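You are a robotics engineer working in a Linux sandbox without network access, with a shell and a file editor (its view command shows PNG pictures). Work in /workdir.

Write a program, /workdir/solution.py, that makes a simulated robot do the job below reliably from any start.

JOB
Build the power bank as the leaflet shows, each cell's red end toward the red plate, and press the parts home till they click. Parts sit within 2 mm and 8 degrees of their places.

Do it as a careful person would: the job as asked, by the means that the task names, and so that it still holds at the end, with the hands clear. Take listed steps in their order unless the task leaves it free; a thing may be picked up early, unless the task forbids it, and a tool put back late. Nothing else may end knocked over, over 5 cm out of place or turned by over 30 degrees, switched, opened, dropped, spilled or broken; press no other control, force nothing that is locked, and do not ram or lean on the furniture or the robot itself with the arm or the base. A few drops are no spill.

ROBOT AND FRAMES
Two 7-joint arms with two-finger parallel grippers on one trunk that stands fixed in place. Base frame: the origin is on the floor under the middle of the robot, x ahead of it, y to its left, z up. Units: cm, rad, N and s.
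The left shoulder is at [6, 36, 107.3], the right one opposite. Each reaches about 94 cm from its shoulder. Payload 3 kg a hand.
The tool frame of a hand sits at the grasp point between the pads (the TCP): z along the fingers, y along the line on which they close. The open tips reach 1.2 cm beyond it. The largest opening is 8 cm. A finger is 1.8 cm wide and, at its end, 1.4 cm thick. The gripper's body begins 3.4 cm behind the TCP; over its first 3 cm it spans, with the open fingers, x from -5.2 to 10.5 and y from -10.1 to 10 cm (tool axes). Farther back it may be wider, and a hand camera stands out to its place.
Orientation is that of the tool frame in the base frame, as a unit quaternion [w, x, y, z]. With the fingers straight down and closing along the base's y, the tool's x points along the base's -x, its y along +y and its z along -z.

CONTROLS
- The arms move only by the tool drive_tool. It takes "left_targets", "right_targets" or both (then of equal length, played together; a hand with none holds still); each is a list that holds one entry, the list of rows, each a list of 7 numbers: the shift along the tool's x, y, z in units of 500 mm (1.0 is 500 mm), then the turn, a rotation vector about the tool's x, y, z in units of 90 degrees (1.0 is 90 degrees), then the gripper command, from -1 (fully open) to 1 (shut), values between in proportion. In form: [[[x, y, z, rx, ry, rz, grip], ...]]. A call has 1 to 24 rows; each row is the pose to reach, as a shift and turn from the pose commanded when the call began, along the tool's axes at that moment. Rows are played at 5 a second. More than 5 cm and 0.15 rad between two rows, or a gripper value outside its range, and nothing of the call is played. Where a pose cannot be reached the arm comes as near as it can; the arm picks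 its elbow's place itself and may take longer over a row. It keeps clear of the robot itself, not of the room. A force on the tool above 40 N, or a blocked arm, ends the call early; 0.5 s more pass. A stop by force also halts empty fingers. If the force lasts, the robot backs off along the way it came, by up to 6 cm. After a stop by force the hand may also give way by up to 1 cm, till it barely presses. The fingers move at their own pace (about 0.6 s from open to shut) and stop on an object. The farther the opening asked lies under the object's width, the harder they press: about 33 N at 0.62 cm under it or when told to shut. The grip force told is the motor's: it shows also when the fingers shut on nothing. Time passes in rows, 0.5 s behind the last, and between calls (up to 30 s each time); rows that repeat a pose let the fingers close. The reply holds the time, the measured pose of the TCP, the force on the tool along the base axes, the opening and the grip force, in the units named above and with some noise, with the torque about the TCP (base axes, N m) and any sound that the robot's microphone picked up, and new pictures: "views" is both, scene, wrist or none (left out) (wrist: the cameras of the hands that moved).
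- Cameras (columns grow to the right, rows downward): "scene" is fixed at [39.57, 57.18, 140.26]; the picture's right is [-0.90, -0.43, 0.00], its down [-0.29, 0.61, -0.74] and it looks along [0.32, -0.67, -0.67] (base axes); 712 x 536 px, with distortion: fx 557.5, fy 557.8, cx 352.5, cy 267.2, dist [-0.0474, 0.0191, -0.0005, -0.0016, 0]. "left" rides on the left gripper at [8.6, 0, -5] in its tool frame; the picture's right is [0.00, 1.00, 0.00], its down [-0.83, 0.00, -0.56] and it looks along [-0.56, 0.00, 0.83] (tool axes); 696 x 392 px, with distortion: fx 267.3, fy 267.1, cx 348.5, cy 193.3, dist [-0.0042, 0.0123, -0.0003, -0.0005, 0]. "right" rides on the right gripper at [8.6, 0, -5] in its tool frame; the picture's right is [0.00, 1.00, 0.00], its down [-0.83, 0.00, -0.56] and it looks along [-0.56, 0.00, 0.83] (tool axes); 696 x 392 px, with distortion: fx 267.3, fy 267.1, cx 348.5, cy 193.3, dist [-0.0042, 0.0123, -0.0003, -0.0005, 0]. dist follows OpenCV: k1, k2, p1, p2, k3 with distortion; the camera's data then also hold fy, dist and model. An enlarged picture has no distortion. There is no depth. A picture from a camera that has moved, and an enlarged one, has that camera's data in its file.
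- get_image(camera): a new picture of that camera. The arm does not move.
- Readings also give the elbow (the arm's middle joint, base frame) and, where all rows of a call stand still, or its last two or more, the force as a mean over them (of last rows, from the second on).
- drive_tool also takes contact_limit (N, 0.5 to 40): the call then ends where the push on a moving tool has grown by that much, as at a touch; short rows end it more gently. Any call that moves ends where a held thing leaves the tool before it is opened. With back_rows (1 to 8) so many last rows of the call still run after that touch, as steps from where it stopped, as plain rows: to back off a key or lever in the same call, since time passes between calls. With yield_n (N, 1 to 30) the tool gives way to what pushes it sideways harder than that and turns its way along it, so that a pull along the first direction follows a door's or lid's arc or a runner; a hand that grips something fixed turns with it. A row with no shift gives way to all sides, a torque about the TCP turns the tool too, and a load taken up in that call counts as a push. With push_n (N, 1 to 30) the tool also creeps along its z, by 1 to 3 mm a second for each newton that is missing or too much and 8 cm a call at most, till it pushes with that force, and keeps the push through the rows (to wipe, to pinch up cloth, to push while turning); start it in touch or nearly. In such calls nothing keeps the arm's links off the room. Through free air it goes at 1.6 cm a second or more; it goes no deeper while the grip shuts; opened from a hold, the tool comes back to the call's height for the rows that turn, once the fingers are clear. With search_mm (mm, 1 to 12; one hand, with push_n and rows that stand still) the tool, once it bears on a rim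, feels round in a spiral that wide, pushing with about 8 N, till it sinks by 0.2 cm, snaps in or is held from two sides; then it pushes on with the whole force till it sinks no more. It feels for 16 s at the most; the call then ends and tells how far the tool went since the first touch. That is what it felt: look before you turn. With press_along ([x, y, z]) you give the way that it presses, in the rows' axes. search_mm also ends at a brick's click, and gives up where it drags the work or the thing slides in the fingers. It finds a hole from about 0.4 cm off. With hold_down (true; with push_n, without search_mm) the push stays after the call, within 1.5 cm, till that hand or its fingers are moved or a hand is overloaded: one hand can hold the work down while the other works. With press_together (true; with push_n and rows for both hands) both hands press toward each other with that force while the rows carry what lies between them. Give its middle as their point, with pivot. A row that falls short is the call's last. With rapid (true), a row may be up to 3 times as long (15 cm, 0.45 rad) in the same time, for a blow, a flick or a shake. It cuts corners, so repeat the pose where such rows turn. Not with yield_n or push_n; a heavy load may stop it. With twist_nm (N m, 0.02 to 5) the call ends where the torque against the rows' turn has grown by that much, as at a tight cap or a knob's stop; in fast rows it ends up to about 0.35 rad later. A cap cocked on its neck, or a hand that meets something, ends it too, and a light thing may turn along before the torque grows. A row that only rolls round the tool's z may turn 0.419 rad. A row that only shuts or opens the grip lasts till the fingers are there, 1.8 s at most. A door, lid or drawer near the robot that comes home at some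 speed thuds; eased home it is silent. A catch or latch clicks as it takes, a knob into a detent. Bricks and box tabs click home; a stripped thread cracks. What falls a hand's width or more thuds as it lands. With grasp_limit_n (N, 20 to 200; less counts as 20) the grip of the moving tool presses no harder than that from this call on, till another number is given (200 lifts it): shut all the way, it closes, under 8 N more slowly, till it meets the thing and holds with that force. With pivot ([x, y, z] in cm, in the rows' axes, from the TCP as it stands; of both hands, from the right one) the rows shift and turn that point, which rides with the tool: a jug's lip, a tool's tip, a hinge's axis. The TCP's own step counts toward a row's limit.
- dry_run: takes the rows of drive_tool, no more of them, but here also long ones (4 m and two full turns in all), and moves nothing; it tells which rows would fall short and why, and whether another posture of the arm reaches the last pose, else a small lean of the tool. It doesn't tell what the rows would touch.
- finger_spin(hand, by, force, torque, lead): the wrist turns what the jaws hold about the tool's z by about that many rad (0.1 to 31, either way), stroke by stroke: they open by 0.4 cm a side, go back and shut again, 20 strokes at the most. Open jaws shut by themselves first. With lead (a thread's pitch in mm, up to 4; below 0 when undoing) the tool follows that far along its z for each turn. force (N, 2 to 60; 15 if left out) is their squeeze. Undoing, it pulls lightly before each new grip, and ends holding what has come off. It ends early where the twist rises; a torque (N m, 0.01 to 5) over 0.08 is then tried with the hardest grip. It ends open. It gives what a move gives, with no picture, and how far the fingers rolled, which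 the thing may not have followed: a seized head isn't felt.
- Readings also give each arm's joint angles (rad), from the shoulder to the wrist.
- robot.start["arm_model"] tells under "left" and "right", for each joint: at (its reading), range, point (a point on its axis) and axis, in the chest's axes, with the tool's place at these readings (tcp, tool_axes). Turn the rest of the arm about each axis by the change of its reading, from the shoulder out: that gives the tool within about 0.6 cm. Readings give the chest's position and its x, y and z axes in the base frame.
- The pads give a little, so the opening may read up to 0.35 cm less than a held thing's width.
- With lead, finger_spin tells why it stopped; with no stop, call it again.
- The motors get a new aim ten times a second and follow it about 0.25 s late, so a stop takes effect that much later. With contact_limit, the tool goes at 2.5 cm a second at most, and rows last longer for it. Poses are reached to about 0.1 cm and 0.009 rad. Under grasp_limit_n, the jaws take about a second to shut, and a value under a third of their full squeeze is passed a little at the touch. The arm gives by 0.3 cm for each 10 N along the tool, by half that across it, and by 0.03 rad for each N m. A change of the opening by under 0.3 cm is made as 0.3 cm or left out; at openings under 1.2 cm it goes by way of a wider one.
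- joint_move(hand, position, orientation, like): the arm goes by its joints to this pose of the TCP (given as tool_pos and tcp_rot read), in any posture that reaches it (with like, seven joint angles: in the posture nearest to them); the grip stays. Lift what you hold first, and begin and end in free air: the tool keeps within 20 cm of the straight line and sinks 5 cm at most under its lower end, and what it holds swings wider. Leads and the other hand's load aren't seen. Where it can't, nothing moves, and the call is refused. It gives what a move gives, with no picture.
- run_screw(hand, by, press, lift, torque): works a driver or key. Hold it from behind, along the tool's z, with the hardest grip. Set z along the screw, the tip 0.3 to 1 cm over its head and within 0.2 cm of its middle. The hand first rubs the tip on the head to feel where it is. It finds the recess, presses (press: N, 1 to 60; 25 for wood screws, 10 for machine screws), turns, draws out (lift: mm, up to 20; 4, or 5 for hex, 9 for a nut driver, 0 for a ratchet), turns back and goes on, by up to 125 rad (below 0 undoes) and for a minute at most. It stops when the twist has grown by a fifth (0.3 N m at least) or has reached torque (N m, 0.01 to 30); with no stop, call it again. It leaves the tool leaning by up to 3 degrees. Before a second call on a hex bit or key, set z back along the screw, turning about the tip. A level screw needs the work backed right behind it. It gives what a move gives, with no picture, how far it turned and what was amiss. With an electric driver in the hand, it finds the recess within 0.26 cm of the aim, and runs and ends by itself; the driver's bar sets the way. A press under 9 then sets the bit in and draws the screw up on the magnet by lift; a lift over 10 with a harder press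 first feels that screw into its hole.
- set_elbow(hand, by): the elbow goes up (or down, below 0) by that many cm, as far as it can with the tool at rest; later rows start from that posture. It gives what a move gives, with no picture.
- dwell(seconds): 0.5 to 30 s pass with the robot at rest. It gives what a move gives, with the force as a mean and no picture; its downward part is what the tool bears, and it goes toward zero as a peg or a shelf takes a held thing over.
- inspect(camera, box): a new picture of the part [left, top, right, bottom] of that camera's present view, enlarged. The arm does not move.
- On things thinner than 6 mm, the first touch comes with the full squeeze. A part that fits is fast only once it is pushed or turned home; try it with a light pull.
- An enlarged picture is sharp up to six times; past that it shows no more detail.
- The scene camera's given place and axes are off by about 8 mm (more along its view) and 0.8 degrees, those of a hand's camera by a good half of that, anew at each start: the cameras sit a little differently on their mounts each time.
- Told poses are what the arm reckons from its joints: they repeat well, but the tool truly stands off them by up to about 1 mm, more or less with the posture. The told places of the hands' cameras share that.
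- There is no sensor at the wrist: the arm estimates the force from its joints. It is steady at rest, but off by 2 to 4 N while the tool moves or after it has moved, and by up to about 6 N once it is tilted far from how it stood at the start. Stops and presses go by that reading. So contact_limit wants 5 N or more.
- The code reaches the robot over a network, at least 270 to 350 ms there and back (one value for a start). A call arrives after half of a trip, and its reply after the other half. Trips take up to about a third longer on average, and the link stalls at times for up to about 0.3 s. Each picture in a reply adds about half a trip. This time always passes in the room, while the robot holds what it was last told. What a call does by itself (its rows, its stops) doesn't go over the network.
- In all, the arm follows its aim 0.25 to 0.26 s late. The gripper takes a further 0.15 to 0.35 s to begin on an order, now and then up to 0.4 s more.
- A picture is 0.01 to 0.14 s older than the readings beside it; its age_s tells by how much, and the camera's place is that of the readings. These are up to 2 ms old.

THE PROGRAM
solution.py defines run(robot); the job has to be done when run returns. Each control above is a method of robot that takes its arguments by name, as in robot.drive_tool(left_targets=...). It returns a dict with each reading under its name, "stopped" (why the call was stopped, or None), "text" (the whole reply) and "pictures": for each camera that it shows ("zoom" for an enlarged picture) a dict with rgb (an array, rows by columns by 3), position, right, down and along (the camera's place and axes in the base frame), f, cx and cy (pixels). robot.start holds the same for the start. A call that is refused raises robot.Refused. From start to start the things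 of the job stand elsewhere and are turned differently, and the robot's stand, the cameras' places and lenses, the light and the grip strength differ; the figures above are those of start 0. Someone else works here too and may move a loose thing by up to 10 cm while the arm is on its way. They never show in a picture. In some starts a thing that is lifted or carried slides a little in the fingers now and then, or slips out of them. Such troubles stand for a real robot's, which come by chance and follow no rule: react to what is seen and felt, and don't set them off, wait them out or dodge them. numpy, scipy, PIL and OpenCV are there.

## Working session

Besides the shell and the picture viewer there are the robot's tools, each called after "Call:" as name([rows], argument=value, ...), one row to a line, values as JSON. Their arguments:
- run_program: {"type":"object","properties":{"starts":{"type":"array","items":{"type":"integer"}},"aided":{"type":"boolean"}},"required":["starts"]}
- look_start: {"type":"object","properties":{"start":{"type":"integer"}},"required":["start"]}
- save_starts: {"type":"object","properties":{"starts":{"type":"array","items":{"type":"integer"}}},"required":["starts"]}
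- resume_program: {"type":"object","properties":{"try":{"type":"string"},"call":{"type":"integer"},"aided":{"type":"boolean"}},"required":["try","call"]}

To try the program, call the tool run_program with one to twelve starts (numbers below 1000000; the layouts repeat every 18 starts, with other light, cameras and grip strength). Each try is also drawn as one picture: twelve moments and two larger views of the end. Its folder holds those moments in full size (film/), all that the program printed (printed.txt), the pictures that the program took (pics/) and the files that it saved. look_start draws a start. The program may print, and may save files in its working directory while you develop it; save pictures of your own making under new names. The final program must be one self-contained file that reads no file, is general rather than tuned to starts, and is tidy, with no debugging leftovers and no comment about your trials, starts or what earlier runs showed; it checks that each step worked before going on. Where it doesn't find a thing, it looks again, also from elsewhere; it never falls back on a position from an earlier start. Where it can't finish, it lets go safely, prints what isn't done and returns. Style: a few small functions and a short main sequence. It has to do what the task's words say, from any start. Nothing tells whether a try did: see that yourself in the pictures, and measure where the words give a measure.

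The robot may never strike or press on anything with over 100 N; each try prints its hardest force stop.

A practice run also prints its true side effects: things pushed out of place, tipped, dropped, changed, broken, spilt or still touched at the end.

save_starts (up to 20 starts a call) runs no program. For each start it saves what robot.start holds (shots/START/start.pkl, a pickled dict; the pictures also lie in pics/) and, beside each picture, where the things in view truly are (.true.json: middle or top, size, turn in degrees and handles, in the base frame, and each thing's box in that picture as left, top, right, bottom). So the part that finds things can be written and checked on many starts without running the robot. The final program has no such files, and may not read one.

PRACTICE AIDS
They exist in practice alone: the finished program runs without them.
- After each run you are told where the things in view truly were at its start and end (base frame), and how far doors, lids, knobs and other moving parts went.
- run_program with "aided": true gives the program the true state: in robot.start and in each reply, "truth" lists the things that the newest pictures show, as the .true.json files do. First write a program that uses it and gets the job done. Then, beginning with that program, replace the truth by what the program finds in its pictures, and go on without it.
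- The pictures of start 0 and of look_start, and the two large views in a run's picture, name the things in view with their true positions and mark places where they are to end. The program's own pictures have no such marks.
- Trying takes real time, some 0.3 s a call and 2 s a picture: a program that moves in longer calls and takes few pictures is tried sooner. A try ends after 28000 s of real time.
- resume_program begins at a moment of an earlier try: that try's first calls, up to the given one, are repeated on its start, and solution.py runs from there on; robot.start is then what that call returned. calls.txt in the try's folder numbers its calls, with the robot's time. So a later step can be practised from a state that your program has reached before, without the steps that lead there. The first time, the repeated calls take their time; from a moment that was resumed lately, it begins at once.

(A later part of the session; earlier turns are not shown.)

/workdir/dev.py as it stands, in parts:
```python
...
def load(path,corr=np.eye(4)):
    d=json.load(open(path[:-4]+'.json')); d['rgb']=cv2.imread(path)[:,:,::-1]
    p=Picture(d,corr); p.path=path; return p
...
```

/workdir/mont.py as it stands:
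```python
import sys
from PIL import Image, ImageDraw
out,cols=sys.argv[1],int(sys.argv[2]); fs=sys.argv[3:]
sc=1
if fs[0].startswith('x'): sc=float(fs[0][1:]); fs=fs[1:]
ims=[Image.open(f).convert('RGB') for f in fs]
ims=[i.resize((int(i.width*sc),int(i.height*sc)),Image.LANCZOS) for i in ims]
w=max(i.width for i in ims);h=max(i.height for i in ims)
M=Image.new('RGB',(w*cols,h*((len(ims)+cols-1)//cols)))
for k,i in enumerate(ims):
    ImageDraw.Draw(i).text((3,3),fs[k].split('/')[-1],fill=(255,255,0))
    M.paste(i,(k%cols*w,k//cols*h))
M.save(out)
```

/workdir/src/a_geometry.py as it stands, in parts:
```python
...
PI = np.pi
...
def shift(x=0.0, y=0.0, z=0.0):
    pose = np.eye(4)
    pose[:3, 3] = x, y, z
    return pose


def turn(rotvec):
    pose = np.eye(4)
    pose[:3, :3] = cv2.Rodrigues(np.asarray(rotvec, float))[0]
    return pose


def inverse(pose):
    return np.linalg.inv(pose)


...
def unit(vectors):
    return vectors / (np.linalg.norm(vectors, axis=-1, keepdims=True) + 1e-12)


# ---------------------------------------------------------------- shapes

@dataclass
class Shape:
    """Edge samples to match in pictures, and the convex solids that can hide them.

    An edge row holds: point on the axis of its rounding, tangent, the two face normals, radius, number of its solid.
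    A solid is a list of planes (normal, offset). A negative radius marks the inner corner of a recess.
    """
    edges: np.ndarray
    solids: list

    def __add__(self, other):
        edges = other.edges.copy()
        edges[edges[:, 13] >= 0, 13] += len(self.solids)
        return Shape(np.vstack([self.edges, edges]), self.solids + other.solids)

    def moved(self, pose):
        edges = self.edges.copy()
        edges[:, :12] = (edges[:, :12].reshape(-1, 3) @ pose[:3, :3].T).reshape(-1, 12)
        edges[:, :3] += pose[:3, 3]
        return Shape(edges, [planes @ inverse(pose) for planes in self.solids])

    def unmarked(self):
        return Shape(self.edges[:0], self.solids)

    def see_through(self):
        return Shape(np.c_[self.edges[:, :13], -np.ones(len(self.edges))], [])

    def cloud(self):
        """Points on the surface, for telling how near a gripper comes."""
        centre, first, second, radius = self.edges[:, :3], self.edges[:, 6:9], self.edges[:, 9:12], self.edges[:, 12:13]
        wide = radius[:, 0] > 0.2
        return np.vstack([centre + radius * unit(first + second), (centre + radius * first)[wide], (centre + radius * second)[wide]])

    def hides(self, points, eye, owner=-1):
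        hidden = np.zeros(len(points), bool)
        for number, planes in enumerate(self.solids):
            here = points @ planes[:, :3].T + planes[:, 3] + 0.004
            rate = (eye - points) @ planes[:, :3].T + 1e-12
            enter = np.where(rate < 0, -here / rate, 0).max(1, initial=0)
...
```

Call:
resume_program(try="008_start4", call=7, aided=true)

```text
start 4: the program ran to its end; ended at 38 s after 14 calls; force stops 0; side effects: pb cradle0 is still touched; picture: runs/009_start4/film.png
truly, at the start (base frame, cm): power bank case middle [56.2, 4.3, 74.0], turned 3.0 degrees; minus plate middle [57.3, 22.3, 74.9], turned -86.0 degrees; plus plate middle [57.7, 18.1, 74.9], turned -86.0 degrees; minus plate middle [58.0, 13.9, 74.9], turned -86.0 degrees; cell cradle middle [52.7, -7.2, 74.1], turned -114.0 degrees; lithium cell middle [31.3, 20.1, 74.8], turned 43.0 degrees; lithium cell middle [54.8, 32.5, 74.5], turned 94.0 degrees; cell cradle middle [43.7, -12.4, 74.1], turned -61.0 degrees; lithium cell middle [36.5, 12.6, 74.9], turned 3.0 degrees; lithium cell middle [52.0, 23.4, 74.9], turned -73.0 degrees; control board middle [48.4, -21.3, 75.2], turned -83.0 degrees; cell clamp middle [39.9, -5.1, 74.1], turned -24.0 degrees; cell clamp middle [59.6, -6.5, 74.1], turned 43.0 degrees; charge meter middle [64.6, -7.1, 74.2], turned 97.0 degrees; switch block middle [43.4, 3.7, 74.1], turned 84.0 degrees; power bank lid middle [36.8, -19.3, 74.5], turned -83.0 degrees
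truly, at the end (base frame, cm): power bank case middle [56.2, 4.3, 74.0], turned 3.0 degrees; minus plate middle [57.3, 22.3, 74.9], turned -86.0 degrees; plus plate middle [57.7, 18.1, 74.9], turned -86.0 degrees; minus plate middle [58.0, 13.9, 74.9], turned -86.0 degrees; cell cradle middle [51.1, 4.0, 75.5], turned -177.0 degrees; lithium cell middle [31.3, 20.1, 74.8], turned 43.0 degrees; lithium cell middle [54.8, 32.5, 74.5], turned 94.0 degrees; cell cradle middle [43.7, -12.4, 74.1], turned -61.0 degrees; lithium cell middle [36.5, 12.6, 74.9], turned 3.0 degrees; lithium cell middle [52.0, 23.4, 74.9], turned -73.0 degrees; control board middle [48.4, -21.3, 75.2], turned -83.0 degrees; cell clamp middle [39.9, -5.1, 74.1], turned -24.0 degrees; cell clamp middle [59.6, -6.5, 74.1], turned 43.0 degrees; charge meter middle [64.6, -7.1, 74.2], turned 97.0 degrees; switch block middle [43.4, 3.7, 74.1], turned 84.0 degrees; power bank lid middle [36.8, -19.3, 74.5], turned -83.0 degrees
t hand would fall short: row 2 (row 2: joint 7 at its end (1 is at the shoulder); short by 0.0 cm and 0.855 rad; another posture of the arm reaches the last pose)', 'right hand would fall short': 'row 2 (row 2: joint 7 at its end (1 is at the shoulder); short by 0.0 cm and 0.855 rad; another posture of the arm reaches the last pose)', 'truth': [{'name': 'power bank case', 'centre': [56.2, 4.3, 74.0], 'size': [18.4, 5.0, 0.8], 'yaw': 3.0, 'tilt': 0, 'foot_top_z': [73.6, 74.4]}, {'name': 'minus plate', 'centre': [57.3, 22.3, 74.9], 'size': [0.2, 4.3, 1.9], 'yaw': -86.0, 'tilt': 0, 'foot_top_z': [74.0, 75.9]}, {'name': 'plus plate', 'centre': [57.7, 18.1, 74.9], 'size': [0.2, 4.3, 1.9], 'yaw': -86.0, 'tilt': 0, 'foot_top_z': [74.0, 75.9]}, {'name': 'minus plate', 'centre': [58.0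, 13.9, 74.9], 'size': [0.2, 4.3, 1.9], 'yaw': -86.0, 'tilt': 0, 'foot_top_z': [74.0, 75.9]}, {'name': 'cell cradle', 'centre': [51.1, 4.0, 75.5], 'size': [4.0, 4.5, 1.1], 'yaw': -177.0, 'tilt': 1, 'foot_top_z': [74.9, 76.0]}, {'name': 'lithium cell', 'centre': [31.3, 20.1, 74.8], 'size': [6.5, 1.8, 1.8], 'yaw': 43.0, 'tilt': 6, 'foot_top_z': [73.5, 76.0]}, {'name': 'lithium cell', 'centre': [54.8, 32.5, 74.5], 'size': [6.5, 1.8, 1.8], 'yaw': 94.0, 'tilt': 0, 'foot_top_z': [73.6, 75.4]}, {'name': 'cell cradle', 'centre': [43.7, -12.4, 74.1], 'size': [4.0, 4.5, 1.1], 'yaw': -61.0, 'tilt': 0, 'foot_top_z': [73.6, 74.6]}, {'name': 'lithium cell', 'centre': [36.5, 12.6, 74.9], 'size': [6.5, 1.8, 1.8], 'yaw': 3.0, 'tilt': 0, 'foot_top_z': [74.0, 75.8]}, {'name': 'lithium cell', 'centre': [52.0, 23.4, 74.9], 'size': [6.5, 1.8, 1.8], 'yaw': -73.0, 'tilt': 0, 'foot_top_z': [74.0, 75.8]}, {'name': 'control board', 'centre': [48.4, -21.3, 75.2], 'size': [3.2, 4.0, 1.1], 'yaw': -83.0, 'tilt': 0, 'foot_top_z': [74.7, 75.8]}, {'name': 'cell clamp', 'centre': [39.9, -5.1, 74.1], 'size': [1.4, 4.5, 1.1], 'yaw': -24.0, 'tilt': 0, 'foot_top_z': [73.6, 74.7]}, {'name': 'cell clamp', 'centre': [59.6, -6.5, 74.1], 'size': [1.4, 4.5, 1.1], 'yaw': 43.0, 'tilt': 0, 'foot_top_z': [73.6, 74.7]}, {'name': 'charge meter', 'centre': [64.6, -7.1, 74.2], 'size': [1.3, 2.2, 1.6], 'yaw': 97.0, 'tilt': 90, 'foot_top_z': [73.6, 74.9]}, {'name': 'switch block', 'centre': [43.4, 3.7, 74.1], 'size': [1.0, 1.0, 1.6], 'yaw': 84.0, 'tilt': 90, 'foot_top_z': [73.6, 74.6]}, {'name': 'power bank lid', 'centre': [36.8, -19.3, 74.5], 'size': [18.4, 5.0, 1.8], 'yaw': -83.0, 'tilt': 0, 'foot_top_z': [73.6, 75.4]}], 'pictures': {}}
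```

```bash
cd /workdir/runs/009_start4 && grep -v "^left_\|^chest\|^right_\|^time_s\|^right j" printed.txt | sed "s/'truth'.*//" | cut -c1-900
```

```text
stopped stopped in row 9 (right hand): the force on the tool changed by as much as was asked; the commanded pose now lies on the row's line, as far along as the tool got
touch [50.94  4.02  1.74] 0.18 [-1.5, 0.2, 1.6] ["stopped in row 9 (right hand): the force on the tool changed by as much as was asked; the commanded pose now lies on the row's line, as far along as the tool got"]
    {'name': 'power bank case', 'centre': [56.2, 4.3, 74.0], 'size': [18.4, 5.0, 0.8], 'yaw': 3.0, 'tilt': 0, 'foot_top_z': [73.6, 74.4]}
    {'name': 'cell cradle', 'centre': [51.0, 4.0, 74.3], 'size': [4.0, 4.5, 1.1], 'yaw': -177.0, 'tilt': 0, 'foot_top_z': [73.8, 74.8]}
    {'name': 'cell cradle', 'centre': [43.7, -12.4, 74.1], 'size': [4.0, 4.5, 1.1], 'yaw': -61.0, 'tilt': 0, 'foot_top_z': [73.6, 74.6]}
press [50.94  4.05  1.74] 0.18 [-1.2, -1.0, 7.6] []
SHORT [50.82051138  3.91359291 74.72      ] [50.98  4.06 75.32] time_s: 25.7
press [50.98  4.06  1.74] 0.18 [-2.2, -0.5, 12.8] []
press [50.98  4.07  1.73] 0.18 [-1.8, -1.5, 18.3] []
press [50.97  4.08  1.7 ] 0.18 [-4.3, -1.7, 24.6] []
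SHORT [50.80076707  3.90038936 74.42      ] [50.98  4.09 75.28] time_s: 31.1
press [50.98  4.09  1.7 ] 0.18 [-4.1, -2.6, 30.4] []
dict_keys(['stopped', 'text', 'time_s', 'left_tool_pos', 'left_tcp_rot', 'left_contact_force', 'left_mean force', 'left_moment', 'left_finger_gap', 'left_gripper_force', 'left_joint angles', 'left_elbow', 'right_tool_pos', 'right_tcp_rot', 'right_contact_force', 'right_mean force', 'right_moment', 'right_finger_gap', 'right_gripper_force', 'right_joint angles', 'right_elbow', "right joints allow a turn about the tool's z of", 'chest position', 'chest axes', 
    {'name': 'power bank case', 'centre': [56.2, 4.3, 74.0], 'size': [18.4, 5.0, 0.8], 'yaw': 3.0, 'tilt': 0, 'foot_top_z': [73.6, 74.4]}
    {'name': 'cell cradle', 'centre': [51.1, 4.0, 74.3], 'size': [4.0, 4.5, 1.1], 'yaw': -177.0, 'tilt': 0, 'foot_top_z': [73.8, 74.8]}
    {'name': 'cell cradle', 'centre': [43.7, -12.4, 74.1], 'size': [4.0, 4.5, 1.1], 'yaw': -61.0, 'tilt': 0, 'foot_top_z': [73.6, 74.6]}
SHORT [51.27872156  4.35601773 76.98      ] [50.98  4.04 75.49] time_s: 34.1
lift [50.98  4.04  1.91] 0.18 [-1.4, -0.7, 0.0] []
lift [51.02  4.09  2.89] 0.18 [-0.9, -0.3, -0.7] []
    {'name': 'power bank case', 'centre': [56.2, 4.3, 74.0], 'size': [18.4, 5.0, 0.8], 'yaw': 3.0, 'tilt': 0, 'foot_top_z': [73.6, 74.4]}
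    {'name': 'cell cradle', 'centre': [51.1, 4.0, 75.5], 'size': [4.0, 4.5, 1.1], 'yaw': -177.0, 'tilt': 1, 'foot_top_z': [74.9, 76.0]}
    {'name': 'cell cradle', 'centre': [43.7, -12.4, 74.1], 'size': [4.0, 4.5, 1.1], 'yaw': -61.0, 'tilt': 0, 'foot_top_z': [73.6, 74.6]}
{'stopped': None, 'text': 'right hand would fall short: row 3, 4 (row 3: joint 7 at its end (1 is at the shoulder); short by 13.4 cm and 0.908 rad; another posture of the arm reaches the last pose)', 'right hand would fall short': 'row 3, 4 (row 3: joint 7 at its end (1 is at the shoulder); short by 13.4 cm and 0.908 rad; another posture of the arm reaches the last pose)', 
{'stopped': None, 'text': 'every row is in reach', 'every row is in reach': '', 
{'stopped': None, 'text': 'right hand would fall short: row 2 (row 2: joint 7 at its end (1 is at the shoulder); short by 0.0 cm and 0.855 rad; another posture of the arm reaches the last pose)', 'right hand would fall short': 'row 2 (row 2: joint 7 at its end (1 is at the shoulder); short by 0.0 cm and 0.855 rad; another posture of the arm reaches the last pose)', 
```

```bash
cd /workdir
cat cstat.py; cat models_dev.py; cat runs/006_start4/pics/005_zoom.json; ls runs/006_start4/pics | tail -5
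```

```text
import json,cv2,numpy as np,collections
D=collections.defaultdict(list)
for s in range(36):
    for c in('left','right'):
        im=cv2.imread(f'shots/{s}/pics/000_{c}.png')[:,:,::-1].astype(np.float32)
        im=cv2.GaussianBlur(im,(0,0),.7)
        px=im.reshape(-1,3); m=px.min(1); w=np.median(px[m>np.percentile(m,97)],0); D['white'].append([w[0]/w[1],w[2]/w[1],w[1]])
        hsv=cv2.cvtColor(im/w.astype(np.float32),cv2.COLOR_RGB2HSV)
        g=hsv[(hsv[...,0]>90)&(hsv[...,0]<200)&(hsv[...,1]>.15)]; D['table'].append(np.median(g,0))
        for t in json.load(open(f'shots/{s}/pics/000_{c}.true.json'))['things']:
            if 'box' in t:
                l,u,r,b=t['box']
                if l<2 or u<2 or r>693 or b>285: continue
                x,y=(l+r)//2,(u+b)//2; D[t['name']].append(np.median(hsv[y-1:y+2,x-1:x+2].reshape(-1,3),0))
np.set_printoptions(precision=2,suppress=True,linewidth=200)
for k,v in D.items():
    p=np.percentile(v,[0,5,50,95,100],axis=0).T; print(f'{k:16}',len(v),*p)
import pickle
for s in (0,18,4,22,13,31):
    t=json.load(open(f'shots/{s}/pics/000_left.true.json'))['things']; print(s,[(a['centre'],a['yaw']) for a in t if a['name'] in('power bank case','switch block','charge meter')])
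from dev import *
def case(wall=.2,floor=.3,deep=.15,cor=.4,mid=-1.8,pitch=6.9,slot=.26,post=.18,postw=.3,posth=.7,posty=2.1,cx=.7,cy=1.1,cl=.6,cw=.14,rl=4.06,bx=7.3,bl=3.26,bw=4.06,H=.8,L=18.4,W=5.):
    s=[block(L,W,0,H,corner=cor,bevel=0.0)]
    s[0].solids=[block(L,W,0,deep).solids[0]]
    s+=[recess(L-2*wall,W-2*wall,floor,H,corner=cor-wall)]
    s+=[block(L-.6,wall,0,H,y=k*(W-wall)/2).unmarked()+block(wall,W-.6,0,H,x=k*(L-wall)/2).unmarked() for k in(-1,1)]
    for k in(-1,1):
        r=recess(rl,W-2*wall,deep,floor,x=mid+k*pitch/2); r.edges=r.edges[abs(r.edges[:,4])>.9]; s.append(r)
        for j in(-1,1): s+=[mark(cl,cw,floor,mid+k*cx,j*cy),mark(cw,cl,floor,mid+k*cx,j*cy)]
    s.append(recess(bl,bw,deep,floor,x=bx))
    s+=[block(post,postw,floor,posth,mid+i*pitch+k*(slot+post)/2,j*posty,bevel=0) for i in(-1,0,1) for k in(-1,1) for j in(-1,0,1)]
    return join(s)
def cradle(L=4.,W=4.5,H=1.08,fl=.08,wall=.18,rib=.3,b=.04):
    return join([block(L,W,0,fl)]+[block(L,wall,fl,H,y=k*(W-wall)/2,bevel=b) for k in(-1,1)]+[block(L,rib,fl,H,bevel=b)])
def plate(t=.2,W=4.3,H=1.9,dy=1.1,dz=1.,d=.9,b=.04):
    return join([block(t,W,0,H,bevel=b)]+[mark(d,d,t/2,0,j*dy,d/2).moved(shift(z=dz)@turn(k*Y*PI/2)) for j in(-1,1) for k in(-1,1)])
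def platerack(t=.2,W=4.3,H=1.9,dy=1.1,dz=1.,d=.9,b=.04,rw=.3,rl=3.9,rh=.55,rx=.3):
    return plate(t,W,H,dy,dz,d,b)+join([block(rw,rl,0,rh,k*rx) for k in(-1,1)])
def clamp(L=1.4,W=4.5,H=1.12,top=.14,leg=.18,b=.03):
    return join([block(L,W,H-top,H,bevel=b)]+[block(L,leg,0,H-top,y=k*(W-leg)/2,bevel=b) for k in(-1,1)])
def meter(L=1.3,W=2.2,H=1.6,b=.06,dl=1.2,dw=2.1):
    return (block(L,W,0,H,bevel=b)+mark(dl,dw,H)).moved(shift(z=-H/2))
def switch(L=1.,H=1.3,b=.06,k=.5,K=1.6):
    return (block(L,L,0,H,bevel=b)+block(k,k,H,K,corner=k/2)).moved(shift(z=-.8))
def board(L=3.2,W=4.,t=.4,fl=1.83,fh=.55,ux=.9,uy=1.,ul=1.2,uw=1.35,H=1.1,mx=-.7,my=.65,ml=1.36,mw=2.26,sx=-.7,sy=-1.25,sl=1.06,c=.12):
    return join([block(L,W,0,t,corner=c,bevel=.03),block(fl,W,t,fh,(fl-L)/2,corner=c,bevel=0),recess(ml,mw,t,fh,mx,my),recess(sl,sl,t,fh,sx,sy)]+[block(ul,uw,t,H,ux,k*uy,bevel=.04) for k in(-1,1)])
def lid(L=18.4,W=5.,H=1.82,c=.4,wx=6.6,wy=.65,wl=1.66,ww=2.56,dp=.1,hl=1.2,hw=2.1,bx=6.6,by=-1.5,bd=1.26,hd=.6):
    return join([block(L,W,0,H,corner=c),recess(wl,ww,H-dp,H,wx,wy),mark(hl,hw,H-dp,wx,wy),recess(bd,bd,H-dp,H,bx,by,bd/2),mark(hd,hd,H-dp,bx,by,hd/2)])
def window(L=1.6,W=2.5,H=.25,b=.04,pl=.8,pw=1.9): return block(L,W,0,H,bevel=b,corner=.1)+block(pl,pw,-.7,0)
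def button(D=1.2,H=.33,b=.03,pl=.7): return block(D,D,0,H,corner=D/2,bevel=b)+block(pl,pl,-.7,0)
def cell(D=1.84,L=6.45,red=.8,nub=.7,nl=.06,b=.05):
    return join([block(D,D,-L/2,L/2-red,corner=D/2,bevel=b),block(D,D,L/2-red,L/2,corner=D/2,bevel=b),block(nub,nub,L/2,L/2+nl,corner=nub/2)]).moved(turn(Y*PI/2))
import inspect
from scipy.spatial import cKDTree
def fitdims(fn,pics,poses,free,fixed={},lee=.1,poselee=(.1,.005),reaches=(10,6,4,3,2,2,2),common=(.2,.05)):
    "poses: world pose of the shape per picture; each picture gets its own small pose error"
    d={k:v.default for k,v in inspect.signature(fn).parameters.items()}; d.update(fixed)
    free=[k for k in d if k not in fixed] if free is None else free
    d0=np.array([d[k] for k in free]); n=len(free)
    lw=np.r_[[lee]*n,[common[0]]*3,[common[1]]*3,([poselee[0]]*3+[poselee[1]]*3)*len(pics)]; x=np.zeros(len(lw))
    mk=lambda x:fn(**{**d,**dict(zip(free,d0+x[:n]))})
    ps=lambda x:[inverse(p.pose)@nudged(nudged(T,x[n:n+6]),x[n+6+6*i:n+12+6*i]) for i,(p,T) in enumerate(zip(pics,poses))]
    for reach in reaches:
        x[:n]+=np.random.randn(n)*1e-4
        sh=mk(x); E=[Edges(p,sh,T,reach,most=9999) for p,T in zip(pics,ps(x))]
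        want,w=np.hstack([e.nearest() for e in E])
        _,J=jacobian(lambda a:np.hstack([e.offsets(T) for e,T in zip(E,ps(a))]),x)
        for k in range(n):
            y=x.copy();y[k]+=1e-6;s2=mk(y);col=[]
            for e,T in zip(E,ps(x)):
                q=s2.seen_from(inverse(T)[:3,3])[0]; dd,ii=cKDTree(q).query(e.points)
                col.append(np.where(dd<1e-5,((e.picture.pixels(apply(T,q[ii]))-e.pixels)*e.normals).sum(1)/1e-6,0))
            J[:,k]=np.hstack(col)
        st=np.zeros(len(x))
        for sc in np.geomspace(reach/2,max(.7,reach/4),6):
            t=w/(1+((J@st-want)/sc)**2)**2/9
            st=np.linalg.solve(J.T*t@J+np.diag(lw**-2.),J.T@(t*want)-x/lw**2)
        x+=st
    sd=np.sqrt(np.diag(np.linalg.inv(J.T*t@J+np.diag(lw**-2.))))
    print(fn.__name__,', '.join(f'{k}={v:.3f}' + ('?' if s>.03 else '') for k,v,s in zip(free,d0+x[:n],sd)))
    print('  common',x[n:n+6],'per view',x[n+6:].reshape(-1,6)[:,:3].round(2).tolist())
    return [draw(p,[(mk(x),T)],gain=1.4) for p,T in zip(pics,ps(x))]
157_zoom.png
159_zoom.json
159_zoom.png
164_zoom.json
164_zoom.pngcat: runs/006_start4/pics/005_zoom.json: No such file or directory
```

```bash
cd /workdir/runs/006_start4 && python3 ../../mont.py ../../pics/p1.png 3 x0.7 fing8.png fing4.5.png window0.png window2.png button1.png board1.png switch1.png meter2.png lid1.png plate2.png cell2.png clamp1.png
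```

```text
(no output)
```

View /workdir/pics/p1.png

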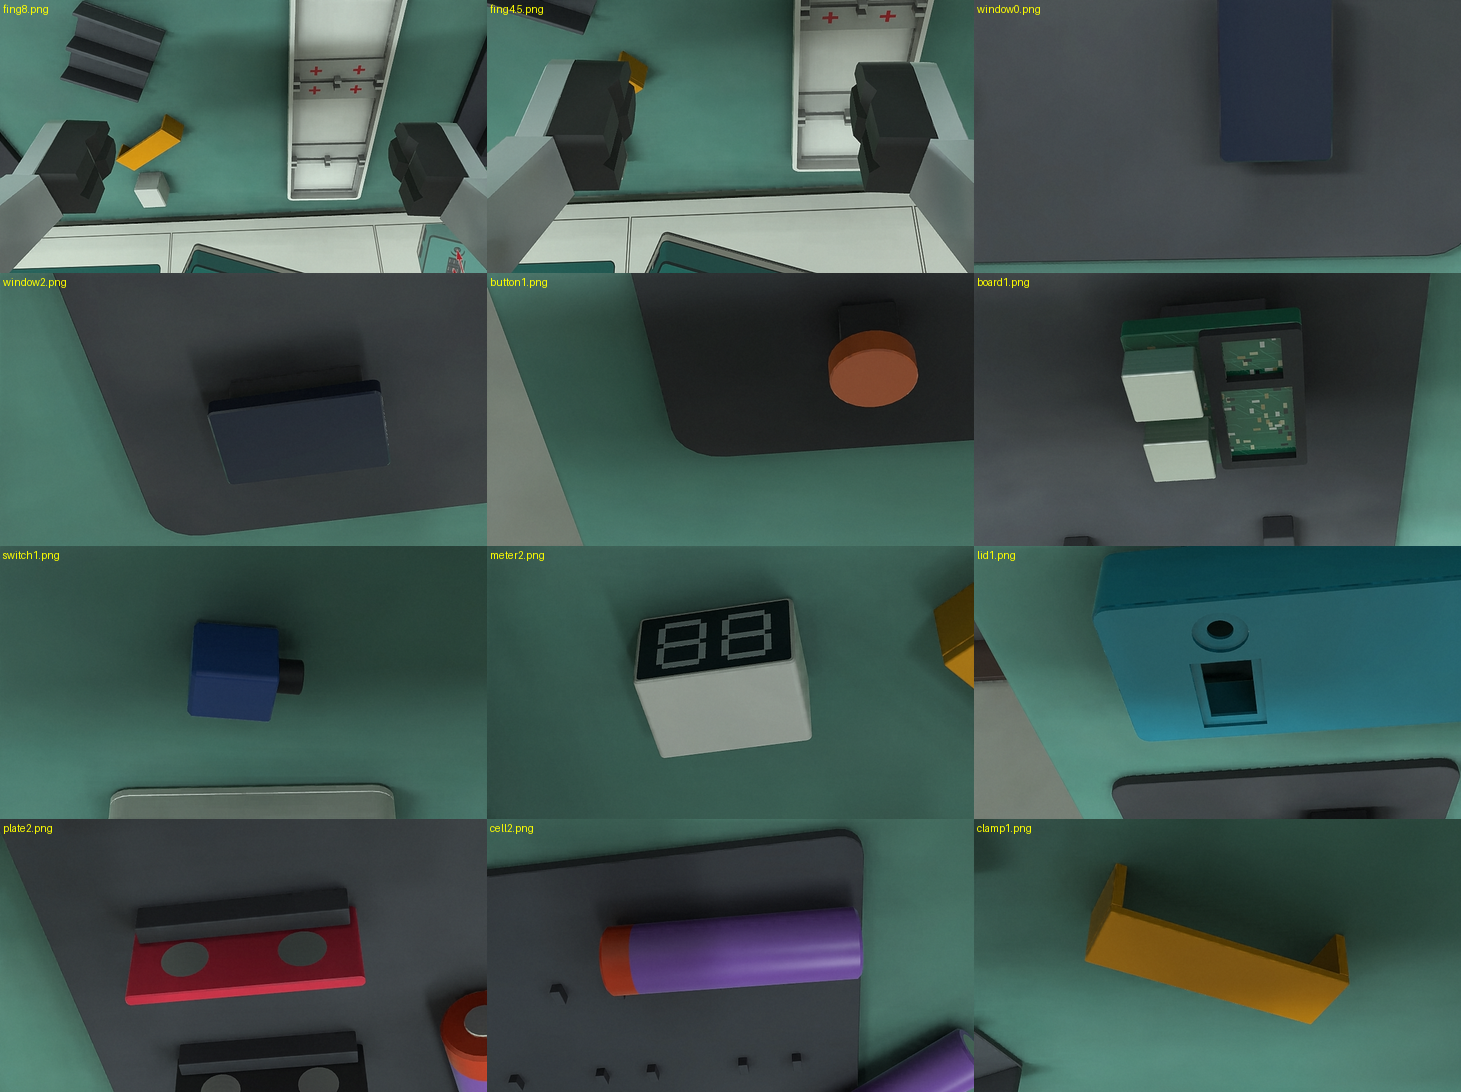

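```bash
cd /workdir && mkdir -p old && cp -r src old/src1 && python3 - <<'EOF'
s=open('src/a_geometry.py').read()
head=s[:s.index('# ---------------------------------------------------------------- shapes')]
open('src/a_geometry.py','w').write(head+'''# ---------------------------------------------------------------- shapes

EDGE, WHITE, DARK, RED, ORANGE, YELLOW, GREEN, TEAL, BLUE, PURPLE = range(10)


@dataclass
class Shape:
    """Samples of edges and coloured faces to match in pictures, and the convex solids that can hide them.

    A sample holds: point on the axis of its rounding, tangent, the two face normals, radius, its solid, its colour.
    A solid is a list of planes (normal, offset). A negative radius marks the inner corner of a recess.
    """
    samples: np.ndarray
    solids: list

    def __add__(self, other):
        samples = other.samples.copy()
        samples[samples[:, 13] >= 0, 13] += len(self.solids)
        return Shape(np.vstack([self.samples, samples]), self.solids + other.solids)

    def moved(self, pose):
        samples, back = self.samples.copy(), inverse(pose)
        samples[:, :12] = (samples[:, :12].reshape(-1, 3) @ pose[:3, :3].T).reshape(-1, 12)
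        samples[:, :3] += pose[:3, 3]
        return Shape(samples, [planes @ back for planes in self.solids])

    def only(self, keep):
        return Shape(self.samples[keep], self.solids)

    def see_through(self):
        samples = self.samples.copy()
        samples[:, 13] = -1
        return Shape(samples, [])

    def painted(self, colour, most):
        """An even choice of the samples of that colour."""
        rows = np.flatnonzero(self.samples[:, 14] == colour)
        return self.only(rows[np.arange(len(rows)) * 0.618034 % 1 * len(rows) < most])

    def colours(self):
        return sorted(set(self.samples[:, 14].astype(int)) - {EDGE})

    def cloud(self):
        """Points on the surface, for telling how near a gripper comes."""
        centre, first, second, radius = (self.samples[:, k:m] for k, m in ((0, 3), (6, 9), (9, 12), (12, 13)))
        return centre + radius * unit(first + second)

    def hides(self, points, eye, owner=-1):
        hidden = np.zeros(len(points), bool)
        for number, planes in enumerate(self.solids):
            here = planes[:, :3] @ points.T + planes[:, 3:] + 0.004
            rate = planes[:, :3] @ (eye - points).T + 1e-12
            enter = np.where(rate < 0, -here / rate, 0).max(0, initial=0)
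            leave = np.where(rate > 0, -here / rate, 1).min(0, initial=1)
            hidden |= (enter < leave) & (owner != number)
        return hidden

    def seen_from(self, eye):
        """Points and tangents of the visible samples, and which of them lie on an outline."""
        centre, tangent, first, second = (self.samples[:, k:k + 3] for k in (0, 3, 6, 9))
        radius, owner, colour = self.samples[:, 12:].T
        sight = unit(eye - centre)
        a, b = (first * sight).sum(1), (second * sight).sum(1)
        outline = (a * b < 0) & (radius >= 0)
        facing = (a > 0.25 * (colour != EDGE)) & (b > 0) & (radius < 0.09)
        outward = unit(np.where(outline[:, None], abs(b)[:, None] * first + abs(a)[:, None] * second, first + second))
        points = centre + abs(radius)[:, None] * outward
        keep = np.flatnonzero(outline | facing)
        keep = keep[~self.hides(points[keep], eye, owner[keep])]
        return points[keep], tangent[keep], outline[keep]


def join(shapes):
    return sum(shapes, Shape(np.zeros((0, 15)), []))


def sample_rows(centre, tangent, first, second, radius=0.0, solid=-1, colour=EDGE):
    return np.hstack([*np.broadcast_arrays(centre, tangent, first, second), np.tile([radius, solid, colour], (len(centre), 1))])


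def spread(length, step=0.12):
    """Evenly spaced offsets from the middle of a length."""
    count = int(np.ceil(length / step - 0.1))
    return (np.arange(count) + 0.5 - count / 2) * length / max(count, 1)


def contour(length, width, corner, step=0.12):
    """Points and outward normals round a rectangle with rounded corners."""
    inner = np.array([length / 2 - corner, width / 2 - corner, 0])
    points, normals = [], []
    for side, along in ((X, Y), (Y, -X), (-X, -Y), (-Y, X)):
        for offset in spread(2 * abs(inner @ along), step):
            points.append(inner * side + corner * side + offset * along)
            normals.append(side)
        for offset in spread(corner * PI / 2 if corner > 0.09 else 0, step):
            normals.append(np.cos(PI / 4 + offset / corner) * side + np.sin(PI / 4 + offset / corner) * along)
            points.append(inner * (side + along) + corner * normals[-1])
    return np.array(points), np.array(normals)


def mark(length, width, level, x=0.0, y=0.0, corner=0.0):
    """An outline on a level face."""
    points, normals = contour(length, width, corner)
    return Shape(sample_rows(points + [x, y, level], np.cross(Z, normals), Z, Z), [])


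def paint(colour, length, width, level, x=0.0, y=0.0, facing=Z):
    """A patch of colour on a level face."""
    points = np.array([[x + u, y + v, level] for u in spread(length, 0.45) for v in spread(width, 0.45)])
    return Shape(sample_rows(points, X, facing, facing, colour=colour), [])


def recess(length, width, low, high, x=0.0, y=0.0, corner=0.0):
    """The rim of a hollow and the foot of its walls."""
    points, normals = contour(length, width, corner)
    foot = Shape(sample_rows(points + [x, y, low], np.cross(Z, normals), -normals, Z, -1e-6), [])
    return mark(length, width, high, x, y, corner) + foot


def solid(length, width, low, high, x=0.0, y=0.0, corner=0.0):
    """An upright prism that only hides what is behind it."""
    inner = np.array([length / 2 - corner, width / 2 - corner, 0])
    sides = [np.cos(a) * X + np.sin(a) * Y for a in np.linspace(0, 2 * PI, 16 if corner > 0.2 else 4, endpoint=False)]
    planes = [[*side, -abs(side) @ inner - corner] for side in sides] + [[*Z, -high], [*-Z, low]]
    return Shape(np.zeros((0, 15)), [np.array(planes)]).moved(shift(x, y))


def block(colour, length, width, low, high, x=0.0, y=0.0, corner=0.0, bevel=0.02, foot=0.0):
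    """An upright prism with rounded corners and rims; foot is a larger rounding of its lower rim."""
    corner = max(corner, bevel)
    points, normals = contour(length, width, corner)
    rows = [sample_rows(points - radius * (normals + cap) + level * Z, np.cross(Z, normals), normals, cap, radius, 0)
            for level, cap, radius in ((high, Z, bevel), (low, -Z, max(foot, bevel)))]
    inner, middle = np.array([length / 2 - corner, width / 2 - corner, 0]), (low + high) / 2
    heights = middle + spread(high - low - 2 * bevel)
    rows += [sample_rows(inner * (a + b) + heights[:, None] * Z, Z, a, b, corner, 0) for a in (X, -X) for b in (Y, -Y)]
    points, normals = contour(length, width, corner, 0.45)
    rows += [sample_rows(points + (middle + up) * Z, Z, normals, normals, 0, 0, colour) for up in spread(high - low, 0.45)]
    caps = join(paint(colour, length - 0.6 * corner, width - 0.6 * corner, level, facing=cap) for level, cap in ((high, Z), (low, -Z)))
    return (Shape(np.vstack(rows), solid(length, width, low, high, corner=corner).solids) + caps).moved(shift(x, y))
''')
EOF
cat > src/b_parts.py <<'EOF'


# ---------------------------------------------------------------- the kit

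SIGNS = (-1, 1)
SLOTS = (-8.65, -1.8, 5.05)
BAYS = (-5.225, 1.625)


def case_shape():
    shapes = [block(WHITE, 18.4, 5, 0, 0.8, corner=0.4, bevel=0, foot=0.08).see_through(), recess(18, 4.6, 0.35, 0.8, corner=0.2)]
    shapes[0] = shapes[0].only((shapes[0].samples[:, 14] == EDGE) | (shapes[0].samples[:, 8] < 0.5))
    shapes += [solid(18.2, 4.8, 0.1, 0.2), paint(WHITE, 18, 4.4, 0.3), recess(3.26, 4.06, 0.2, 0.35, 7.2)]
    shapes += [solid(17.8, 0.17, 0.2, 0.79, y=2.4 * k) + solid(0.17, 4.4, 0.2, 0.79, x=9.1 * k) for k in SIGNS]
    shapes += [bay.only(abs(bay.samples[:, 4]) > 0.9) for x in BAYS for bay in [recess(4.06, 4.6, 0.2, 0.35, x)]]
    for x, y in itertools.product((-2.5, -1.1), (-1.1, 1.1)):
        shapes += [mark(0.6, 0.14, 0.35, x, y), mark(0.14, 0.6, 0.35, x, y), paint(RED, 0.1, 0.1, 0.35, x, y)]
    for x in SLOTS:
        shapes += [block(WHITE, 0.2, 0.3, 0.35, 0.76, x + 0.25 * k, y, bevel=0) for k in SIGNS for y in (-2.1, 0, 2.1)]
        shapes += [recess(0.3, 4.32, 0.2, 0.35, x)]
    return join(shapes)


def cradle_shape(length=4.0, width=4.46, height=1.07, floor=0.15, wall=0.18, rib=0.28):
    walls = [block(DARK, length, thick, floor, height, y=k * (width - wall) / 2, bevel=0.04)
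             for k, thick in ((-1, wall), (0, rib), (1, wall))]
    return join(walls) + block(DARK, length, width, 0, floor, foot=0.14)


def plate_shape(colour, thick=0.24, width=4.26, height=1.9, disc=0.9, level=1.07):
    discs = join(mark(disc, disc, thick / 2, 0, 1.1 * k, disc / 2) for k in SIGNS)
    return block(colour, thick, width, 0, height, bevel=0.05) + join(discs.moved(shift(z=level) @ turn(k * PI / 2 * Y)) for k in SIGNS)


def cell_shape(across=1.84, half=3.22, band=0.77, nub=0.75, rounding=0.14):
    body = block(PURPLE, across, across, -half, half - band, corner=across / 2, bevel=0, foot=rounding)
    tip = block(DARK, nub, nub, half, half + 0.06, corner=nub / 2).painted(EDGE, 99)
    ends = block(RED, across, across, -half, band - half, corner=across / 2, bevel=0, foot=rounding) + mark(1.3, 1.3, half, corner=0.65)
    return (body + tip + ends.moved(turn(PI * X))).moved(turn(PI / 2 * Y))


def clamp_shape(length=1.4, width=4.46, height=1.11, top=0.15, leg=0.18):
    legs = join(block(YELLOW, length, leg, 0, height - top, y=k * (width - leg) / 2, bevel=0.03) for k in SIGNS)
    return legs + block(YELLOW, length, width, height - top, height, bevel=0.03)


def board_shape(length=3.2, width=4.0, top=0.46, frame=0.62, height=1.09):
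    ports = join(block(WHITE, 1.3, 1.3, top, height, 0.95, y, bevel=0.04) for y in SIGNS)
    sockets = recess(1.36, 2.26, top, frame, -0.7, 0.6) + recess(1.06, 1.06, top, frame, -0.7, -1.3)
    rim = block(DARK, 1.8, width, top, frame, -0.7, corner=0.11, bevel=0).painted(EDGE, 999).see_through()
    return ports + sockets + rim + block(GREEN, length, width, 0, top, corner=0.11, bevel=0.03, foot=0.12)


def switch_shape(side=1.0, body=1.22, knob=0.5, height=1.61, bevel=0.07):
    return block(BLUE, side, side, 0, body, bevel=bevel) + block(DARK, knob, knob, body, height, corner=knob / 2)


def meter_shape(length=1.3, width=2.2, height=1.6):
    body = block(WHITE, length, width, 0, height, corner=0.07, bevel=0.04, foot=0.12)
    display = mark(length - 0.1, width - 0.1, height) + join(paint(DARK, 1, 0.1, height, y=y) for y in (-0.92, 0, 0.92))
    return body.only((body.samples[:, 14] == EDGE) | (body.samples[:, 8] < 0.5)) + display


def lid_shape(height=1.84, bevel=0.1):
    hollows = [recess(1.66, 2.56, height - 0.1, height, 6.5, 0.7), mark(1.2, 1.9, height - 0.1, 6.5, 0.7),
               recess(1.26, 1.26, height - 0.1, height, 6.5, -1.5, 0.63), mark(0.6, 0.6, height - 0.1, 6.5, -1.5, 0.3)]
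    shell = block(TEAL, 18.4, 5, 0, height, corner=0.4, bevel=bevel)
    return shell.see_through() + join(hollows) + solid(18.1, 4.7, 0.1, height - 0.11, corner=0.4)


def finger_shape(opening):
    """The two fingers in the tool's frame, with edges on their tips only."""
    tip = block(DARK, 1.76, 3, 0, 0.95, y=-0.3, corner=0.4, bevel=0) + block(WHITE, 1.76, 3, 0.95, 1.44, y=-0.3, corner=0.4, bevel=0)
    heel = block(DARK, 1.76, 0.5, 0, 0.95, y=-0.275, bevel=0)
    tip = Shape(tip.samples[tip.samples[:, 1] > -0.525], [np.vstack([planes, [0, -1, 0, -0.525]]) for planes in tip.solids])
    finger = tip + heel.only(heel.samples[:, 1] < -0.515) + solid(1.76, 3, 0.96, 2.6, y=-2.03)
    return join(finger.moved(turn(angle * Z) @ turn(PI / 2 * X) @ shift(z=opening / 2)) for angle in (0, PI))


@dataclass
class Faces:
    """Two opposite faces to grip: the way from one to the other, and the box that they bound."""
    axis: int
    size: tuple
    middle: tuple = (0, 0, 0)
    cost: float = 0.0


class Kind:
    """A kind of part. Its frame is in its middle; seats are given by the middle of its underside in the case's frame."""

    def __init__(self, name, shape, seats, faces, spin=(Z, 1), drop=0.0):
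        cloud = shape.cloud()
        self.name, self.faces, self.drop, self.size = name, faces, drop, np.ptp(cloud, axis=0)
        self.shape = shape.moved(shift(z=self.size[2] / 2 - cloud[:, 2].max()))
        self.cloud = self.shape.cloud()
        self.seats = [shift(x, y, z + self.size[2] / 2 - 0.4) @ turn(yaw * Z) for x, y, z, yaw in seats]
        self.twins = [turn(spin[0] * 2 * PI * k / spin[1]) for k in range(spin[1])]


PLATE_FACES = [Faces(0, (0.24, 4.26, 1.9)), Faces(1, (0.24, 4.26, 1.9), cost=3)]
CASE = Kind("case", case_shape(), [(0, 0, 0, 0)], [Faces(1, (16, 5, 0.8))])
CRADLE = Kind("cradle", cradle_shape(), [(x, 0, 0.2, 0) for x in BAYS],
              [Faces(1, (4, 4.46, 1.07)), Faces(1, (4, 0.28, 1.07), cost=1), Faces(0, (4, 0.28, 1.07), cost=2)], (Z, 2))
MINUS = Kind("minus plate", plate_shape(DARK), [(x, 0, 0.2, 0) for x in SLOTS[::2]], PLATE_FACES, (Z, 2))
PLUS = Kind("plus plate", plate_shape(RED), [(SLOTS[1], 0, 0.2, 0)], PLATE_FACES, (Z, 2))
CELL = Kind("cell", cell_shape(), [(x, 1.1 * k, 0.35, yaw) for x, yaw in zip(BAYS, (0, PI)) for k in SIGNS],
            [Faces(0, (6.5, 1.2, 1.5)), Faces(1, (6, 1.84, 0.3))], (X, 24), drop=1.4)
CLAMP = Kind("clamp", clamp_shape(), [(x, 0, 1.27, 0) for x in BAYS],
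             [Faces(1, (1.4, 4.46, 1.11)), Faces(0, (1.4, 4.46, 1.11), cost=2)], (Z, 2))
BOARD = Kind("board", board_shape(), [(7.2, 0, 0.2, 0)],
             [Faces(1, (1.3, 3.3, 0.63), (0.95, 0, 0.23)), Faces(1, (3.2, 4, 0.5), (0, 0, -0.3), 2), Faces(0, (3.2, 4, 1.09), cost=2)])
SWITCH = Kind("switch", switch_shape(), [(6.5, -1.3, 0.66, 0)], [Faces(1, (1, 1, 1.22), (0, 0, -0.2))], (Z, 4), drop=0.1)
METER = Kind("meter", meter_shape(), [(6.5, 0.6, 0.66, 0)], [Faces(axis, (1.3, 2.2, 1.6)) for axis in range(3)], (Z, 2), drop=0.4)
LID = Kind("lid", lid_shape(), [(0, 0, 0.8, 0)], [Faces(1, (16, 5, 1.84))])
WINDOW = Kind("window", block(DARK, 1.6, 2.5, 0, 0.25, corner=0.1, bevel=0.04), [(6.5, 0.7, 2.54, 0)],
              [Faces(axis, (1.6, 2.5, 0.25)) for axis in range(2)], (Z, 2), drop=0.2)
BUTTON = Kind("button", block(ORANGE, 1.2, 1.2, 0, 0.35, corner=0.6, bevel=0.03), [(6.5, -1.5, 2.54, 0)],
              [Faces(1, (0.8, 1.2, 0.35))], (Z, 12), drop=0.2)
STEPS = (CRADLE, MINUS, PLUS, CELL, CLAMP, BOARD, SWITCH, METER, LID, WINDOW, BUTTON)
EOF
python3 - <<'EOF'
import time;t=time.time()
from dev import *
for k in (CASE,)+STEPS: print(k.name,k.size,len(k.cloud),len(k.shape.solids),k.shape.colours())
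print(time.time()-t)
import json;print(open('runs/006_start4/pics/159_zoom.json').read()); print(open('shots/4/pics/000_right.json').read())
import pickle
for n in ('fing8','fing4.5','fing2','fing0','caseA0'):
    p=pickle.load(open(f'runs/006_start4/{n}.pkl','rb')); print(n,p['rgb'].shape,p['f'],p['cx'],p['cy'],p['reply']['text'][:300])
EOF
```

```text
case [18.4  5.   0.8] 4523 23 [np.int64(1), np.int64(3)]
cradle [4.   4.46 1.07] 1172 4 [np.int64(2)]
minus plate [0.24 4.26 1.9 ] 434 1 [np.int64(2)]
plus plate [0.24 4.26 1.9 ] 434 1 [np.int64(3)]
cell [6.494 1.836 1.836] 768 3 [np.int64(3), np.int64(9)]
clamp [1.4  4.46 1.11] 514 3 [np.int64(5)]
board [3.2  4.   1.09] 1126 3 [np.int64(1), np.int64(6)]
switch [1.   1.   1.61] 192 2 [np.int64(2), np.int64(8)]
meter [1.3 2.2 1.6] 308 1 [np.int64(1), np.int64(2)]
lid [18.4   5.    1.84] 2450 1 [np.int64(7)]
window [1.6  2.5  0.25] 224 1 [np.int64(2)]
button [1.177 1.177 0.35 ] 92 1 [np.int64(4)]
0.692474365234375
{"position": [41.33, -0.23, 87.11], "right": [-0.0015, 1.0, -0.0035], "down": [0.8238, 0.0032, 0.5668], "along": [0.5668, -0.0021, -0.8238], "f": 946.4, "cx": 379.5, "cy": -289.6, "age_s": 0.102}
{"position": [47.99, -22.81, 102.23], "right": [0.0006, 1.0, -0.0004], "down": [0.8257, -0.0003, 0.5642], "along": [0.5642, -0.0007, -0.8257], "f": 267.3, "cx": 348.5, "cy": 193.3, "fy": 267.1, "dist": [-0.0042, 0.0123, -0.0003, -0.0005, 0], "model": "radial", "age_s": 0.118}
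fing8 (390, 696, 3) 484.2 363.5 25.4 1.81 times; it has an f, cx and cy of its own
fing4.5 (390, 696, 3) 676.6 370.3 -119.2 2.53 times; it has an f, cx and cy of its own
fing2 (390, 696, 3) 934.7 379.1 -283.7 3.50 times; it has an f, cx and cy of its own
fing0 (390, 696, 3) 946.4 379.5 -289.6 3.54 times; it has an f, cx and cy of its own
caseA0 (390, 696, 3) 980.9 351.4 195.7 3.67 times; it has an f, cx and cy of its own
```

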